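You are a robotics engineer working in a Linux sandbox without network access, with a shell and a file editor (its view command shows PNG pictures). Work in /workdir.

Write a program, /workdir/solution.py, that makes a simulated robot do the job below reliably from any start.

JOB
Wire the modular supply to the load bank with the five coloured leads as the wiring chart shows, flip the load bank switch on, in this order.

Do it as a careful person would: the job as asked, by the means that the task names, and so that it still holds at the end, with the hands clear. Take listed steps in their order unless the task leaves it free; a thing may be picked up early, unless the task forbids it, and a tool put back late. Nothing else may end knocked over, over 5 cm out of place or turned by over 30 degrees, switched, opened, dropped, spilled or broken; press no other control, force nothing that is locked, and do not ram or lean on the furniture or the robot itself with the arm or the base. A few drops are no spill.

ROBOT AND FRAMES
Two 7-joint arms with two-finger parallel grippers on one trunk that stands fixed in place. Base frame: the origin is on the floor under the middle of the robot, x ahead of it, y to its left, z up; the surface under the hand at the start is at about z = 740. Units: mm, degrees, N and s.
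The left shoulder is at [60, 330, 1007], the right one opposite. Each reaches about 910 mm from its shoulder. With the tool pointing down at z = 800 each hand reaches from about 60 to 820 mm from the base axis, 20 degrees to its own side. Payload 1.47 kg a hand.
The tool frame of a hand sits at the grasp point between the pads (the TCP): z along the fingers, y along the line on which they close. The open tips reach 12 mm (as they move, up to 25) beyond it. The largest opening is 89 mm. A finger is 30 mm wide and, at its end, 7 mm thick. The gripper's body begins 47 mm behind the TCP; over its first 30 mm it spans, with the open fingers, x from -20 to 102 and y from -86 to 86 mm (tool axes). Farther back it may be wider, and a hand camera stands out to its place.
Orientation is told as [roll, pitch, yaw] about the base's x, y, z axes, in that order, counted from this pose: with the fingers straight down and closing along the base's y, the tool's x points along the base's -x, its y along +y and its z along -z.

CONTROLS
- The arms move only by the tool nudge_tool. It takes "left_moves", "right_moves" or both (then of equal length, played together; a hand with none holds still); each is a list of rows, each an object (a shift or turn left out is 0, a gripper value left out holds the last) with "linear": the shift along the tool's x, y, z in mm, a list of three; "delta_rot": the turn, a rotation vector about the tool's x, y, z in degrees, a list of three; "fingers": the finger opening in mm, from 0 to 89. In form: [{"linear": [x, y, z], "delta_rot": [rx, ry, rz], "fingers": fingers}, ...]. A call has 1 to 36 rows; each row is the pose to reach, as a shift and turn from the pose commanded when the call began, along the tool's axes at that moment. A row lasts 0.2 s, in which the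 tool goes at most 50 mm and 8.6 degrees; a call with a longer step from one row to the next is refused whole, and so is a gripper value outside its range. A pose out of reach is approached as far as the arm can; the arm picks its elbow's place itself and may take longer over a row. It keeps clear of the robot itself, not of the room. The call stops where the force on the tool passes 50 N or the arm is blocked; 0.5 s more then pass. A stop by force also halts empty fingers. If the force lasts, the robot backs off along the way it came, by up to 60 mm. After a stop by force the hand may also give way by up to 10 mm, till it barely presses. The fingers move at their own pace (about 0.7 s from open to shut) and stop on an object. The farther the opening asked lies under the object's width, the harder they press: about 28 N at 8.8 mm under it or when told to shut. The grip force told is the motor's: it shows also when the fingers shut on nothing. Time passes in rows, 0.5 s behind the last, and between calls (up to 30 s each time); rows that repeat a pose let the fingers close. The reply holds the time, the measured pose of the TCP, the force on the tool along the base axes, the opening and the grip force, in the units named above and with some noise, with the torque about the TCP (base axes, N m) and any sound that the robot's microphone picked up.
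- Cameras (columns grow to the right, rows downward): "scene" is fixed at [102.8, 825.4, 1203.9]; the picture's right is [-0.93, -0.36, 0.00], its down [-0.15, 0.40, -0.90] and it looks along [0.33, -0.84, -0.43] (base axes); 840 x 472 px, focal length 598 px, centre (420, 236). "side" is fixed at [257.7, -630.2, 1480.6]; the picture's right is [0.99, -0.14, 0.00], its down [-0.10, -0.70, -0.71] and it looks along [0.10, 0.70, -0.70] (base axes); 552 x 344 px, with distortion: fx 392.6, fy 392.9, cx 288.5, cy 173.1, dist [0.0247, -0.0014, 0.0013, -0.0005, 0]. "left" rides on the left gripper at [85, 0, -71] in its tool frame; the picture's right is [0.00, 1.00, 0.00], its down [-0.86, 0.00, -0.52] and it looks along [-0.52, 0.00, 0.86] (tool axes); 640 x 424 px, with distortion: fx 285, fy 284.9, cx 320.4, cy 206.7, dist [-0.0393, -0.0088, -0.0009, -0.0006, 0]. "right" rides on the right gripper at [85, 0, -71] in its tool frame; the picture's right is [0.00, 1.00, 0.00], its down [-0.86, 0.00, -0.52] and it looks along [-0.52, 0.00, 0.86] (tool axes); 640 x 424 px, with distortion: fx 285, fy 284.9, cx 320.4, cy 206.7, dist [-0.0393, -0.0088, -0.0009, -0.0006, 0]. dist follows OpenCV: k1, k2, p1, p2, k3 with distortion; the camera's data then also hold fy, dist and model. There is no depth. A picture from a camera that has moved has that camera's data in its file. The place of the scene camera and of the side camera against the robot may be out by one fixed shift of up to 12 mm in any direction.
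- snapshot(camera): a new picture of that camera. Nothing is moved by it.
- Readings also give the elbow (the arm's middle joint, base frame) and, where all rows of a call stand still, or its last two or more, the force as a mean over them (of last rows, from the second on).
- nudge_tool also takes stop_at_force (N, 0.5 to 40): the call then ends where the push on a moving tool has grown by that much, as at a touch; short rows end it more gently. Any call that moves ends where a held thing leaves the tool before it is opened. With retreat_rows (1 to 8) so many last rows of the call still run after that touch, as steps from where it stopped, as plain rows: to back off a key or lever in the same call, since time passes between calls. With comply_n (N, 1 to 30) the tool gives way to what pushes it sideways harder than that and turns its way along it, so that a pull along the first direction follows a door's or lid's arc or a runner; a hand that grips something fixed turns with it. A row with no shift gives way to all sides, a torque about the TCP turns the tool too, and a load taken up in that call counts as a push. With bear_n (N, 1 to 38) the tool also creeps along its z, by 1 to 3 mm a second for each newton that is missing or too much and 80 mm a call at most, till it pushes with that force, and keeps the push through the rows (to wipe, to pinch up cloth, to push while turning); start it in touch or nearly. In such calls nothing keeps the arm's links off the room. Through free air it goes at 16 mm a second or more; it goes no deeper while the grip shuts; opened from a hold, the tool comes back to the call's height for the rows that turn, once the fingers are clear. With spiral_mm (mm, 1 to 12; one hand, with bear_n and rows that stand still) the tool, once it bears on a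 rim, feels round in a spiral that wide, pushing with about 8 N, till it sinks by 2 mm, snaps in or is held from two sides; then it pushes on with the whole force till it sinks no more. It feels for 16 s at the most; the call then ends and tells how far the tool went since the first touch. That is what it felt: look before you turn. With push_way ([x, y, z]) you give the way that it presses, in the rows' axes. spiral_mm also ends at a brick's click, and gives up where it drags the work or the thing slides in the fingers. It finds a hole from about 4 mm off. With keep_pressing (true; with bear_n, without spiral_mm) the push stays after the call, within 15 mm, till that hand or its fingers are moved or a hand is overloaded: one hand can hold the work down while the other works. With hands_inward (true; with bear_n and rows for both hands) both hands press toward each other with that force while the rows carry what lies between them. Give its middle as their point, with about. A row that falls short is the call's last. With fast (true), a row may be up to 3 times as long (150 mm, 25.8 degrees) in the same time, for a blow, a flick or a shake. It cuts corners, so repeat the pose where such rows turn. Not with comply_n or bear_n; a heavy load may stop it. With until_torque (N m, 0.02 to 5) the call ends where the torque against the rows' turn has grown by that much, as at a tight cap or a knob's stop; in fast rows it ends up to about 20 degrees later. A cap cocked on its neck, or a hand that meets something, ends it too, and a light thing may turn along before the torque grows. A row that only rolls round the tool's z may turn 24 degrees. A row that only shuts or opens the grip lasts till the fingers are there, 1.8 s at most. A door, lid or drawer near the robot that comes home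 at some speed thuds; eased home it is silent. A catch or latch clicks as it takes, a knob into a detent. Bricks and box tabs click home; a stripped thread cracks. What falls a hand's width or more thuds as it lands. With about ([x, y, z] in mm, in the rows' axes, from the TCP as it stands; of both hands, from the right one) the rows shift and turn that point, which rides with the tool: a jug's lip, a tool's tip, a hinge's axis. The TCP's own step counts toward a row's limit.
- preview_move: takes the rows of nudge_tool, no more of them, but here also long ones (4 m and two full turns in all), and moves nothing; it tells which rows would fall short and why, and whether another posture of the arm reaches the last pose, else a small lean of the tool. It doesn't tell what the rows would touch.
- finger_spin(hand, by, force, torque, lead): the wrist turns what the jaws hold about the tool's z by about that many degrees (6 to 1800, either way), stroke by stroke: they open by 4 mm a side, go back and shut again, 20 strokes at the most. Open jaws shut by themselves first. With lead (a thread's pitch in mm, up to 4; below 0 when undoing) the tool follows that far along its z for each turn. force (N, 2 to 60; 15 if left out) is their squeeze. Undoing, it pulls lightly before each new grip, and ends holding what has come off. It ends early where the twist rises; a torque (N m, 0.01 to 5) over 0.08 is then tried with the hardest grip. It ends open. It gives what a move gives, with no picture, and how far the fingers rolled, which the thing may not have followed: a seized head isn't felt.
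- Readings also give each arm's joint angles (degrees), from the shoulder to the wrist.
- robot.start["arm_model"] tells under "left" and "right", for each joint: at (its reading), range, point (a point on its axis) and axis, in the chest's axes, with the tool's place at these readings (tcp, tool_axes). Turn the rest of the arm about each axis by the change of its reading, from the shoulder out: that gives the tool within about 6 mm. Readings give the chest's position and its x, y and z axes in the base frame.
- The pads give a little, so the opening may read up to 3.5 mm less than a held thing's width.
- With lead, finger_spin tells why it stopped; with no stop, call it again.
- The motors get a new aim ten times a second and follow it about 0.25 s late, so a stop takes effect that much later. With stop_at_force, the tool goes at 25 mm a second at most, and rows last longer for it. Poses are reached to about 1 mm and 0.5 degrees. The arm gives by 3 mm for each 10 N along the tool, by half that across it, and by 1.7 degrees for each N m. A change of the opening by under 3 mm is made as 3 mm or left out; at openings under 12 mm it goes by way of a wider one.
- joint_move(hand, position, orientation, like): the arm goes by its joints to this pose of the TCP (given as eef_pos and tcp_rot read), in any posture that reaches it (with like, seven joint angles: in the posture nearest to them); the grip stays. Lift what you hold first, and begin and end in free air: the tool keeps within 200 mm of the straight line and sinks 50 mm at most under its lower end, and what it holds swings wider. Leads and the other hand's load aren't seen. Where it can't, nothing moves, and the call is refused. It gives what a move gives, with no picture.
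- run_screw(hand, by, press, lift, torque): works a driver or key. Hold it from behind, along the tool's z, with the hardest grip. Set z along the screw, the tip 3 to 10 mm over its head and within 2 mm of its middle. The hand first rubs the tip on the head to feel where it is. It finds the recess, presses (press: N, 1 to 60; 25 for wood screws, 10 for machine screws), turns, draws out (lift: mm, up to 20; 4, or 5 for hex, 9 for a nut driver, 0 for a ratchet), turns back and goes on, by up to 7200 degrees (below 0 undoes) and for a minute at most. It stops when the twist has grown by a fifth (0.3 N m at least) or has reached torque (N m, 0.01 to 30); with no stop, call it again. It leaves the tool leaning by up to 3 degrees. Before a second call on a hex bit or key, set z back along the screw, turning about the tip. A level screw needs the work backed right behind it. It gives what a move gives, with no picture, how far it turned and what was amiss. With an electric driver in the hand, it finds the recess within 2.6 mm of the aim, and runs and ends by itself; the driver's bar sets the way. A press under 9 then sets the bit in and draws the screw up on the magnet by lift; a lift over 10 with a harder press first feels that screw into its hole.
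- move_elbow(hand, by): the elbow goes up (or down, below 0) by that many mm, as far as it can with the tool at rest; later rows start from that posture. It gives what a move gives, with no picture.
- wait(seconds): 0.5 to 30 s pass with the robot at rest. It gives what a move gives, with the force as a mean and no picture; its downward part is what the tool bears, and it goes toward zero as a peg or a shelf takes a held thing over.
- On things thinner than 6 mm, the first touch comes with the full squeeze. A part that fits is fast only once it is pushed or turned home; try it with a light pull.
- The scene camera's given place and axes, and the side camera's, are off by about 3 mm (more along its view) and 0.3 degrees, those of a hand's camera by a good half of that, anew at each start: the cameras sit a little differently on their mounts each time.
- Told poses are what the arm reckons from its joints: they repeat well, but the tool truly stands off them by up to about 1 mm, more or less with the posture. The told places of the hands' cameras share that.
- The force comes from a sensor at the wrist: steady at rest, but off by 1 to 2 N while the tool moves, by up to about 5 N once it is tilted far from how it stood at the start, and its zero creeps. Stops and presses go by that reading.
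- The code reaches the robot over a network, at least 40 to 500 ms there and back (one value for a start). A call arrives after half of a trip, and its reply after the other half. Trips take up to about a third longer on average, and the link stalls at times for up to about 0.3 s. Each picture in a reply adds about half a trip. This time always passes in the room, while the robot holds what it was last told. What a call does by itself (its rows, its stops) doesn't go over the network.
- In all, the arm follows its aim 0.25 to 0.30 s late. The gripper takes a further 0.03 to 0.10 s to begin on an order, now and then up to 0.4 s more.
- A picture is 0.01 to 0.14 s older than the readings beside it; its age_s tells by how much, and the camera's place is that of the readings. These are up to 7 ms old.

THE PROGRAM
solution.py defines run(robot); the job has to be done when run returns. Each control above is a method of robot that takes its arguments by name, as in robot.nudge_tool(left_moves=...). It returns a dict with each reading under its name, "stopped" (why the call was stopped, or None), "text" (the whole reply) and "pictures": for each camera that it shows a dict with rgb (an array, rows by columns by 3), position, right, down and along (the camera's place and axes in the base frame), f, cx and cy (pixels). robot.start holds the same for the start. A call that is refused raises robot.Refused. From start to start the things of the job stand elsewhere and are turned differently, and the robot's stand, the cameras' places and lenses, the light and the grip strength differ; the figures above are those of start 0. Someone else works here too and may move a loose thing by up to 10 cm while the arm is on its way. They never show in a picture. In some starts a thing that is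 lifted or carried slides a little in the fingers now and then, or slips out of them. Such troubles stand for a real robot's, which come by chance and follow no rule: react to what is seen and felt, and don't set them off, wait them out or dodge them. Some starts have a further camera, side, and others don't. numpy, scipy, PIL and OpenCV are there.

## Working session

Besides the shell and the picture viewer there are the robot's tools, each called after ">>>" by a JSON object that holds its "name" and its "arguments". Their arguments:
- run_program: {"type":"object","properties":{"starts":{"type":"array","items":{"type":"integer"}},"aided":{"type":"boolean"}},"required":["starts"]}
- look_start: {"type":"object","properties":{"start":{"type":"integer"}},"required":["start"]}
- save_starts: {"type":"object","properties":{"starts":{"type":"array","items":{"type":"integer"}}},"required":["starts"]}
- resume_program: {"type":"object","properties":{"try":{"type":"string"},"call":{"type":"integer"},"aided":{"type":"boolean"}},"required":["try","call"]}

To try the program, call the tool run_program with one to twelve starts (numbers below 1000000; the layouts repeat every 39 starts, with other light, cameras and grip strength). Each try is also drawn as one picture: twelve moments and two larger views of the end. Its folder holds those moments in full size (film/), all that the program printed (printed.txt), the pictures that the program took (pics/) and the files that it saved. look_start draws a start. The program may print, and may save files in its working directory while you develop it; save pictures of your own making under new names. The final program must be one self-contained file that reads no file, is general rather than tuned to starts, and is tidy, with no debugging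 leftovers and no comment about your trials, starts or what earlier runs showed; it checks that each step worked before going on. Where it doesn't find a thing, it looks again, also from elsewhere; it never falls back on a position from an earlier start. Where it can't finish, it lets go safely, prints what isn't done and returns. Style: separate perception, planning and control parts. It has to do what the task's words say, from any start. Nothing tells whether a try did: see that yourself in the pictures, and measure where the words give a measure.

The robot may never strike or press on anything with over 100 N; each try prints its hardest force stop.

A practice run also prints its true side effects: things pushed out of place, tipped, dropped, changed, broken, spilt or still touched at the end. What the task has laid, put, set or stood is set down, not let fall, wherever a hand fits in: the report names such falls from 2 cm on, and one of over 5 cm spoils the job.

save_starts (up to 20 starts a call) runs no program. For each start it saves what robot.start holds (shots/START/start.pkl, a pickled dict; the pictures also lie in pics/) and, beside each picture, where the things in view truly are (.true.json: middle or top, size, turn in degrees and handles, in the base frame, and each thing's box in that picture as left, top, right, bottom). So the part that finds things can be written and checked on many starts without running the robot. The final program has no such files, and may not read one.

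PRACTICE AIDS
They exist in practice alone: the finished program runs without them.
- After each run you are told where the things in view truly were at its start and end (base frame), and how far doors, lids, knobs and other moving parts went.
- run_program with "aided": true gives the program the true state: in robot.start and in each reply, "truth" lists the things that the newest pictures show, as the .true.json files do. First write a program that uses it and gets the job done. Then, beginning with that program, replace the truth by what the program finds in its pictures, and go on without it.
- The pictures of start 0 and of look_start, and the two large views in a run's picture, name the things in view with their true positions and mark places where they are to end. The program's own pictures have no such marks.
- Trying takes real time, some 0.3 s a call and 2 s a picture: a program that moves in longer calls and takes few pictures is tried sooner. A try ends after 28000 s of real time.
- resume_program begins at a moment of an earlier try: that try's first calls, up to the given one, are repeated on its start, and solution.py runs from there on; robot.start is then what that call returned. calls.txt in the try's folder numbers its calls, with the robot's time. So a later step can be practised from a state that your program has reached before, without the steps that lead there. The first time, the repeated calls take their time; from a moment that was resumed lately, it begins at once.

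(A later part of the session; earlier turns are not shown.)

View /workdir/v/a.png

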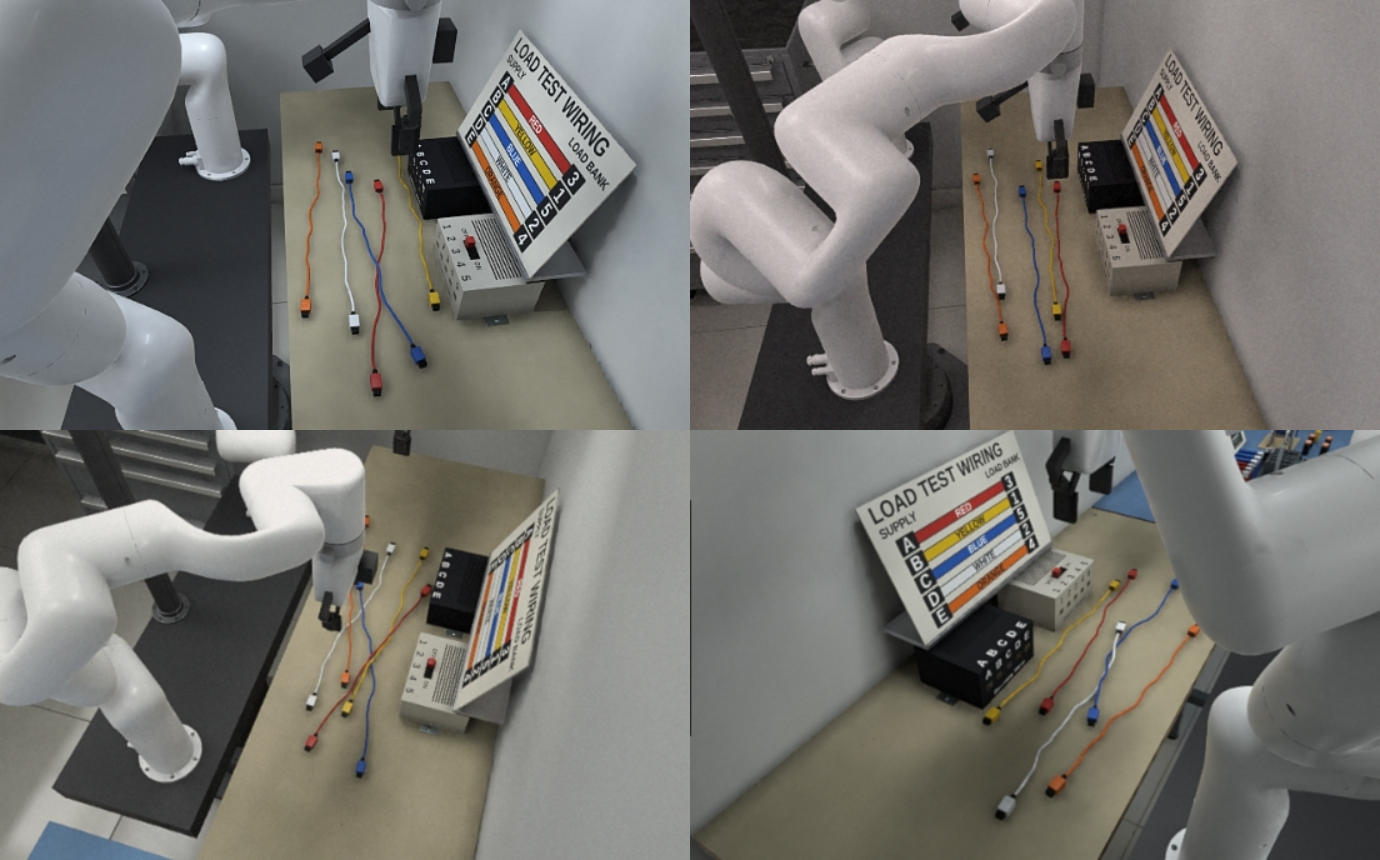

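```bash
cd /workdir && cat dev/takes.py | head -40; python3 dev/takes.py 013_start6 013_start27 013_start5 013_start13; sed -n '/PIC 43 survey/,/PIC 55 survey/p' runs/013_start17/log.txt | sed -n '/insert/,$p' | cut -c1-220 | tail -32
```

```text
import sys,re; sys.path.insert(0,'dev')
from rd import *
ims=[]
for run in sys.argv[1:]:
    D=read(run); L=open(f'runs/{run}/log.txt').read().splitlines(); idx=None
    for k,l in enumerate(L):
        m=re.match(r'  PIC (\d+) take',l)
        if m: idx=int(m[1]); err=''
        if 'close_on' in l and 'stopped' in l: err=re.search(r'err \[(.*?)\]',l)[1].split()[2]
        if l.startswith('TAKE None') and idx is not None:
            tool=np.array(list(map(float,re.search(r'\[(.*?)\]',l)[1].split()))); op=18 if ' cord ' in l else 26
            d=D[idx]; p=pic(d); im=rgb(d)[:,:,::-1].copy(); im=(255*(im/255.)**.7).astype(np.uint8); im=cv2.resize(im,None,fx=2,fy=2)
            for s in (1,-1):
                q=np.array([(-15,op/2*s,25),(15,op/2*s,25),(15,(op/2+7)*s,25),(-15,(op/2+7)*s,25)])@tool_axes(tool).T+tool[:3]
                cv2.polylines(im,[np.rint(2*p.project(q)).astype(np.int32)],True,(0,255,0),1)
            u,v=np.rint(2*p.project(tool[:3]+25*tool_axes(tool)[:,2])).astype(int)
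            im=cv2.getRectSubPix(im,(360,300),(float(u),float(v)))[::-1,::-1].copy()
            cv2.putText(im,f"{run[9:]}/{idx} {l.split()[2][1:]} dz{err} cl{clearance(tool,op):.0f}",(5,290),0,.6,(0,255,0),2); ims.append(im); idx=None
cv2.imwrite('v/a.png',mont(ims,4,1))
  PIC 51 insert left
PLUG_IN_HAND <plug [-36.7 153.8  58.5] h 0.2 p 0.0 s 1.24> ahead 7.0 tool [-43.7 153.8  84.1   0.    0.    0.2] TRUE [-35.9 154.1  59. ] h 181.0 tilt 90 z [792.0, 806.0]
    mv 247.0 insert left [-37.  155.   65.7   0.    0.    0. ] err [-0.3 -0.2 -0.3  0.   0.1  0.2] F [ 0.2 -0.2  0.3] w 17.2 g 28.0 J7 -167.9  
    mv 248.5 insert left [-15.  155.   65.7   0.    0.    0. ] err [-13.7  -1.2  -0.7   0.    0.    0.2] F [0.1 0.  0.3] w 17.2 g 27.5 J7 -168.1  stopped in row 1 (left hand): the force on the tool changed by as much
    mv 249.8 push_home left [-24.2 153.8  66.2   0.    0.    0. ] err [-2.6  0.5 -0.7  0.1  0.6 -0.3] F [-4.5  0.3 -0.4] w 17.2 g 28.1 J7 -168.7  
    mv 251.0 push_home left [-19.7 153.8  67.2  -0.1  -0.6   0.3] err [-4.7  0.7 -1.8  0.1  1.1 -0.1] F [-11.4   0.6   2.5] w 17.2 g 27.5 J7 -168.4  
    mv 252.2 push_home left [-15.2 153.9  69.   -0.1  -1.1   0.1] err [-7.5  1.  -3.5  0.   1.7 -0.5] F [-15.9   0.9   2.5] w 17.2 g 28.0 J7 -169.2  
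    mv 253.4 push_home left [-10.7 154.1  70.7   0.   -1.7   0.5] err [-8.2  0.8 -5.4  0.2  1.9 -0.5] F [-14.5   0.   -1.1] w 17.2 g 28.0 J7 -168.6 heard: snap 
    mv 255.0 push_home left [-16.9 154.9  65.3   0.    0.    0. ] err [-2.   0.1  0.   0.   0.3 -0.2] F [-4.3 -1.2  0.8] w 17.2 g 28.6 J7 -168.9  
PUSH_HOME 9.80 
    mv 257.0 grip left [-16.9 154.9  65.3   0.    0.    0. ] err [-2.   0.2  0.   0.   0.3 -0.2] F [-0.1  0.   0.5] w 22.1 g 0.0 J7 -168.9  
    mv 258.4 rise left [-16.9 154.9 135.    0.    0.    0. ] err [ 0.5  0.7  1.2 -0.2 -0.2 -0.2] F [0.3 0.1 0.4] w 22.1 g 0.1 J7 -167.7  
INSERT True yellow left
  PIC 52 insert right
PLUG_IN_HAND <plug [-37.9 -65.3  55.7] h -0.2 p -18.8 s 1.18> ahead 7.0 tool [-44.9 -65.2  83.9  -0.1   0.1  -0.2] TRUE [-33.9 -65.9  53. ] h 180.0 tilt 114 z [777.0, 808.0]
    mv 259.9 insert right [-44. -65.  84.   0.   0.   0.] err [-0.9 -0.2  0.  -0.1  0.1 -0.2] F [ 0.4 -0.4 -0.6] w 17.2 g 28.1 J7 -143.8  
INSERT False yellow right
RESTING_PLACE <plug [-42.  -71.7   7. ] h 360.0 p 0.0 s 0.00> 
    mv 264.2 lower_to right [-49.  -71.7  54.    0.    0.    0. ] err [-0.9 -1.1 -0.3 -0.2  0.1 -0.2] F [ 0.7 -0.1 -0.1] w 17.2 g 27.7 J7 -143.5  
    mv 265.9 lower_to right [-49.  -71.7  32.    0.    0.    0. ] err [-0.2 -0.6 10.5 -0.2  0.1 -0.2] F [ 0.6 -0.1  0.3] w 17.2 g 27.6 J7 -143.2  stopped in row 1 (right hand): the force on the tool changed by as muc
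    mv 267.5 grip right [-49.2 -72.3  42.5  -0.2   0.1  -0.2] err [-0.4  0.1 -0.4  0.   0.   0. ] F [ 0.1  0.  -0.2] w 26.0 g 0.0 J7 -143.2  
    mv 269.1 rise right [-49.1 -72.2 135.    0.    0.   -0.2] err [-1.2 -0.4 -0.2 -0.1  0.1  0. ] F [ 0.3 -0.5 -0.3] w 26.0 g 0.1 J7 -144.3  
    mv 270.5 check_seats left [-25. 125. 135.   0.   0.   0.] err [ 0.   1.   0.6 -0.2 -0.1 -0.2] F [0.  0.1 0.5] w 88.8 g 0.0 J7 -164.1  
    mv 270.5 check_seats right [ -25. -125.  135.    0.    0.    0.] err [-0.7 -0.   0.   0.1  0.  -0.1] F [ 0.5  0.3 -0.3] w 88.8 g 0.1 J7 -150.9  
  PIC 53 check_seats left
  PIC 54 check_seats right
SEAT_GAP 0.69 red [  -0.  -125.    39.7] TRUE [ -11.9 -124.9   40. ] h 0.0 tilt 90 z [773.0, 787.0]
SEAT_GAP 0.50 red [  0. 185.  40.] TRUE [-11.9 185.1  40. ] h 0.0 tilt 89 z [773.0, 788.0]
SEAT_GAP 0.56 yellow [  0. 155.  40.] TRUE [-11.9 155.1  40. ] h 180.0 tilt 90 z [773.0, 787.0]
    mv 273.3 survey left [-45. 200. 275.   0.  12.   0.] err [ 0.   0.9 -0.2  0.   0.1 -0.2] F [ 0.1 -0.2 -0.1] w 88.8 g 0.0 J7 -172.3  
    mv 273.3 survey right [ -45. -200.  275.    0.   12.    0.] err [-0.4  0.2  0.   0.1 -0.2  0.1] F [ 0.4 -0.4 -0.5] w 88.8 g 0.1 J7 -161.0  
  PIC 55 survey left
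```

View /workdir/v/a.png

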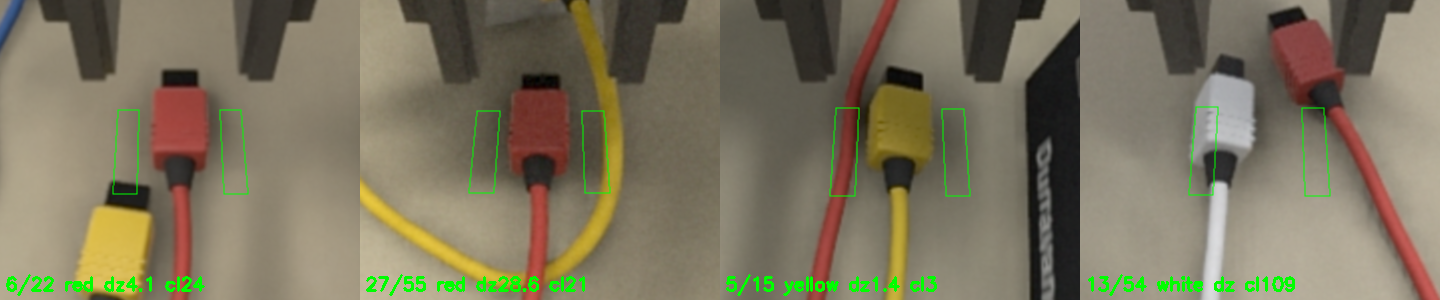

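```bash
cd /workdir && sed -n '/PIC 69 survey/,/PIC 76 survey/p;/PIC 100 survey/,/PIC 114 survey/p' runs/013_start13/log.txt | grep -v "survey\|POSTURE\|NEXT_\|choose_gr" | cut -c1-210
```

```text
PLUG_IN_VIEW [<plug [-148.2  -36.6    7. ] h 120.0 p 0.0 s 1.00>, .] TRUE [-147.2  -37.5   12. ] h -52.0 tilt 94 z [739.0, 764.0]
PLUG_IN_VIEW [<plug [-181.1 -401.8    7. ] h 197.0 p 0.0 s 0.80>, .] TRUE [-180.2 -404.5    8. ] h 23.0 tilt 90 z [740.0, 757.0]
CHOOSE_GRASPS [<white ready left [-144.7  -42.6   32.     0.     0.   120. ] risk 0.62 cost 0.62 along 7.0>, <white ready right [-174.4 -399.7   32.     0.     0.  -163. ] risk 0.00 cost 0.00 along 7.0>] 
    mv 312.2 take left [-144.7  -42.6   87.     0.     0.   120. ] err [ 1.8 -0.6  1.1 -0.1  0.2  0.4] F [ 0.1 -0.3  0.2] w 26.0 g 0.1 J7 -7.1  
  PIC 75 take left
CORRECT True <plug [-147.9  -37.1   12. ] h 120.8 p -4.5 s 0.91> TRUE [-147.2  -37.5   12. ] h -52.0 tilt 94 z [739.0, 764.0]
    mv 313.2 take left [-141.8  -47.4   76.3    0.    -4.5  120.8] err [ 2.1 -0.8  1.2  0.   0.1  0.2] F [-0.3 -0.3  0. ] w 26.0 g 0.2 J7 -4.2  
    mv 315.6 close_on left [-143.4  -44.7   36.4    0.    -4.5  120.8] err [ 1.8 -0.8  1.6  0.   0.2  0.2] F [ 0.  -0.2  0.1] w 26.0 g 0.0 J7 -2.0  
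    mv 316.6 trim left [-145.1  -44.    34.7    0.    -4.5  120.8] err [ 1.8 -1.8  1.8  0.   0.2  0.2] F [ 0.1 -0.1  0. ] w 26.0 g 0.0 J7 -1.8  
    mv 318.2 grip left [-145.1  -44.    34.7    0.    -4.5  120.8] err [ 1.6 -1.6  2.2  0.   0.2  0.2] F [-0.6 -0.7  1.8] w 14.5 g 28.1 J7 -1.9  
TAKE 14.50 <white ready left [-143.4  -44.7   36.4    0.    -4.5  120.8] risk 0.62 cost 0.62 along 7.0>
RESTING_PLACE <plug [-89.7  -6.3   7. ] h 120.8 p 0.0 s 0.00> 
ROLLING_POSES [[-103.2  -22.5   24.1  -51.     0.   120.8]] 
    mv 322.2 lower_to left [-103.2  -22.5   46.1  -51.     0.   120.8] err [ 2.1 -1.1  1.8  0.1  0.4  0.3] F [-0.2 -1.1 -0.1] w 14.5 g 27.7 J7 57.4  
    mv 323.9 lower_to left [-103.2  -22.5   24.1  -51.     0.   120.8] err [ 2.4 -2.4  6.5  0.   0.5  0.3] F [ 0.1 -1.   2.8] w 14.5 g 27.3 J7 59.6  stopped in row 1 (left hand): the force on the tool changed b
    mv 325.4 roll_over left [-100.8  -24.8   32.1  -51.     0.5  121.1] err [-0.3  1.3 -0.7 -0.1  0.   0. ] F [ 0.9 -0.1  1.9] w 19.2 g 0.1 J7 59.6  
    mv 326.9 roll_over left [-122.2  -37.5   32.1  -51.     0.5  121.1] err [-0.6  0.8 -0.5 -0.1  0.   0. ] F [0.6 0.4 1.8] w 19.2 g 0.0 J7 60.4  
    mv 328.1 roll_over left [-122.2  -37.5   40.1  -51.     0.5  121.1] err [-0.7  1.1 -0.9  0.   0.   0. ] F [-0.1 -0.3  0.2] w 26.0 g 0.5 J7 59.5  
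    mv 330.6 rise left [-142.2  -49.4  135.     0.     0.   121.1] err [-0.1  0.6 -0.9  0.1  0.  -0.4] F [-0.1 -0.2  0. ] w 26.0 g 0.1 J7 -9.0  
PLUG_IN_VIEW [<plug [-130.6  -17.1    7. ] h 121.0 p 0.0 s 0.87>, .] TRUE [-129.2  -17.5    9. ] h 38.0 tilt 93 z [740.0, 759.0]
PLUG_IN_VIEW [<plug [-179.1 -402.9    7. ] h 215.5 p 0.0 s 0.79>, .] TRUE [-177.2 -406.5    8. ] h -70.0 tilt 90 z [740.0, 757.0]
CHOOSE_GRASPS [<white ready left [-127.   -23.1   32.     0.     0.   121. ] risk 0.71 cost 0.71 along 7.0>, <white ready right [-173.4 -398.8   32.     0.     0.  -144.5] risk 0.00 cost 0.00 along 7.0>] 
    mv 474.4 take left [-127.   -23.1   87.     0.     0.   121. ] err [-0.2  0.4 -0.6 -0.1 -0.2  0.2] F [-0.1 -0.3  0.1] w 25.7 g 0.1 J7 -9.9  
  PIC 106 take left
CORRECT True <plug [-130.7  -17.3    9.2] h 121.8 p -4.5 s 0.78> TRUE [-129.2  -17.5    9. ] h 38.0 tilt 93 z [740.0, 759.0]
    mv 475.6 take left [-124.3  -27.6   73.5    0.    -4.5  121.8] err [ 0.2 -0.1  0.1 -0.2  0.1  0.2] F [-0.1  0.   0.1] w 25.7 g 0.0 J7 -6.2  
    mv 478.0 close_on left [-126.   -24.9   33.6    0.    -4.5  121.8] err [ 0.2  0.6 -0.6 -0.2  0.1  0.2] F [ 0.  -0.2  0.2] w 25.7 g 0.0 J7 -4.0  
    mv 479.0 trim left [-126.2  -25.5   34.2    0.    -4.5  121.8] err [-0.   0.2 -0.1 -0.2  0.1  0.2] F [ 0.  -0.2  0.1] w 25.7 g 0.0 J7 -4.0  
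    mv 480.6 grip left [-126.2  -25.5   34.2    0.    -4.5  121.8] err [-0.   0.2  0.1 -0.1  0.   0.2] F [-1.1 -0.1  2.2] w 14.5 g 27.9 J7 -4.0  
TAKE 14.50 <white ready left [-126.   -24.9   33.6    0.    -4.5  121.8] risk 0.71 cost 0.71 along 7.0>
RESTING_PLACE <plug [-220.9   12.1    7. ] h 121.8 p 0.0 s 0.00> 
ROLLING_POSES [[-234.1   -4.3   24.1  -51.     0.   121.8], [-200.3   16.6   24.1   51.     0.   121.8]] 
    mv 485.1 lower_to left [-200.3   16.6   46.1   51.     0.   121.8] err [ 36.3 -18.3   6.2 -20.5  -0.8   0.7] F [ 3.8 -2.1 -0.4] w 14.5 g 27.6 J7 -44.8  stopped in row 7 (left hand): the force on the tool ch
    mv 486.7 lower_to left [-164.    -1.7   24.1   30.5   -0.8  122.4] err [ 1.1 -0.2 13.1  0.   0.  -0.1] F [ 2.7 -1.6  0.2] w 14.5 g 27.7 J7 -45.4  stopped in row 1 (left hand): the force on the tool changed 
    mv 488.4 roll_over left [-162.9   -1.9   38.7   30.5   -0.8  122.3] err [-1.4  0.6 -1.   0.   0.3  0.1] F [ 2.7 -2.1  0.5] w 19.2 g 0.3 J7 -45.8  
    mv 489.9 roll_over left [-141.8   11.2   38.7   30.5   -0.8  122.3] err [-3.   1.  -1.5  0.1  0.   0. ] F [-1.  -0.7  0.6] w 18.9 g 0.2 J7 -46.7  
    mv 491.1 roll_over left [-141.8   11.2   46.7   30.5   -0.8  122.3] err [-3.1  1.  -1.5  0.1  0.   0.1] F [-0.2 -0.2  0. ] w 26.0 g 0.1 J7 -46.3  
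    mv 493.2 rise left [-128.7   19.   135.     0.     0.   122.3] err [-2.4  0.8 -0.9  0.1 -0.1  0. ] F [-0.1 -0.2  0.1] w 26.0 g 0.0 J7 -18.0  
PLUG_IN_VIEW [<plug [-184.4   -2.5    7. ] h 126.0 p 0.0 s 0.84>, .] TRUE [-184.2   -4.5    9. ] h 129.0 tilt 90 z [740.0, 759.0]
PLUG_IN_VIEW [<plug [-179.4 -403.1    7. ] h 230.0 p 0.0 s 0.78>, .] TRUE [-177.2 -406.5    8. ] h 218.0 tilt 90 z [740.0, 757.0]
CHOOSE_GRASPS [<white ready left [-180.3   -8.2   32.     0.     0.   126. ] risk 0.24 cost 0.24 along 7.0>, <white ready right [-174.9 -397.8   32.     0.     0.  -130. ] risk 0.00 cost 0.00 along 7.0>] 
    mv 509.8 take left [-180.3   -8.2   87.     0.     0.   126. ] err [ 0.2 -0.2 -0.2  0.   0.1 -0.1] F [-0.1  0.   0.3] w 26.0 g 0.1 J7 -4.9  
  PIC 113 take left
CORRECT True <plug [-184.6   -3.     9. ] h 129.0 p -0.0 s 0.81> TRUE [-184.2   -4.5    9. ] h 129.0 tilt 90 z [740.0, 759.0]
    mv 510.7 take left [-180.2   -8.4   74.     0.     0.   129. ] err [ 0.2  0.  -0.2 -0.1  0.2 -0.1] F [-0.2 -0.2  0.3] w 26.0 g 0.2 J7 -0.3  
    mv 513.1 close_on left [-180.2   -8.4   34.     0.     0.   129. ] err [ 0.1  0.5  0.2 -0.1  0.2 -0.2] F [-0.1 -0.1  0.1] w 26.0 g 0.0 J7 5.5  
    mv 514.2 trim left [-180.3   -9.    33.8    0.     0.   129. ] err [ 0.2  1.1  0.5 -0.1  0.2 -0.2] F [-0.2 -0.2  0.2] w 26.0 g 0.1 J7 5.5  
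    mv 515.8 grip left [-180.3   -9.    33.8    0.     0.   129. ] err [ 0.2  1.1  0.5 -0.1  0.2 -0.2] F [-0.2 -0.1  0.1] w 14.8 g 27.9 J7 5.5  
TAKE 14.80 <white ready left [-180.2   -8.4   34.     0.     0.   129. ] risk 0.24 cost 0.24 along 7.0>
RESTING_PLACE <plug [-214.7   -3.5    7. ] h 129.0 p 0.0 s 0.00> 
ROLLING_POSES [[-225.8  -21.5   24.1  -51.     0.   129. ], [-194.9    3.6   24.1   51.     0.   129. ]] 
    mv 519.4 lower_to left [-194.9    3.6   46.1   51.     0.   129. ] err [0.5 0.3 0.6 0.1 0.1 0.3] F [-0.3  0.3 -0.1] w 14.8 g 28.0 J7 -58.0  
    mv 521.1 lower_to left [-194.9    3.6   24.1   51.     0.   129. ] err [ 0.4  0.5  3.  -0.1  0.1  0.2] F [0.1 0.2 0.6] w 14.8 g 28.1 J7 -59.3  stopped in row 1 (left hand): the force on the tool changed by 
    mv 522.5 roll_over left [-194.5    4.1   28.6   50.9    0.1  129.2] err [-0.1 -0.2  0.1  0.1  0.   0. ] F [-1.1 -0.7  2.1] w 18.4 g 0.0 J7 -59.2  
    mv 524.1 roll_over left [-175.2   19.7   28.6   50.9    0.1  129.2] err [-0.3  0.   0.1  0.1  0.   0. ] F [-0.5  0.2  1. ] w 18.4 g 0.0 J7 -59.2  
    mv 525.3 roll_over left [-175.2   19.7   36.6   50.9    0.1  129.2] err [-0.2  0.5 -0.5  0.   0.   0. ] F [-0.4  0.  -0.1] w 25.7 g 0.0 J7 -58.8  
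    mv 527.7 rise left [-157.2   34.5  135.     0.     0.   129.2] err [ 0.3 -0.5  0.6 -0.1  0.   0. ] F [ 0.  -0.3  0.2] w 25.7 g 0.1 J7 -15.6  
```

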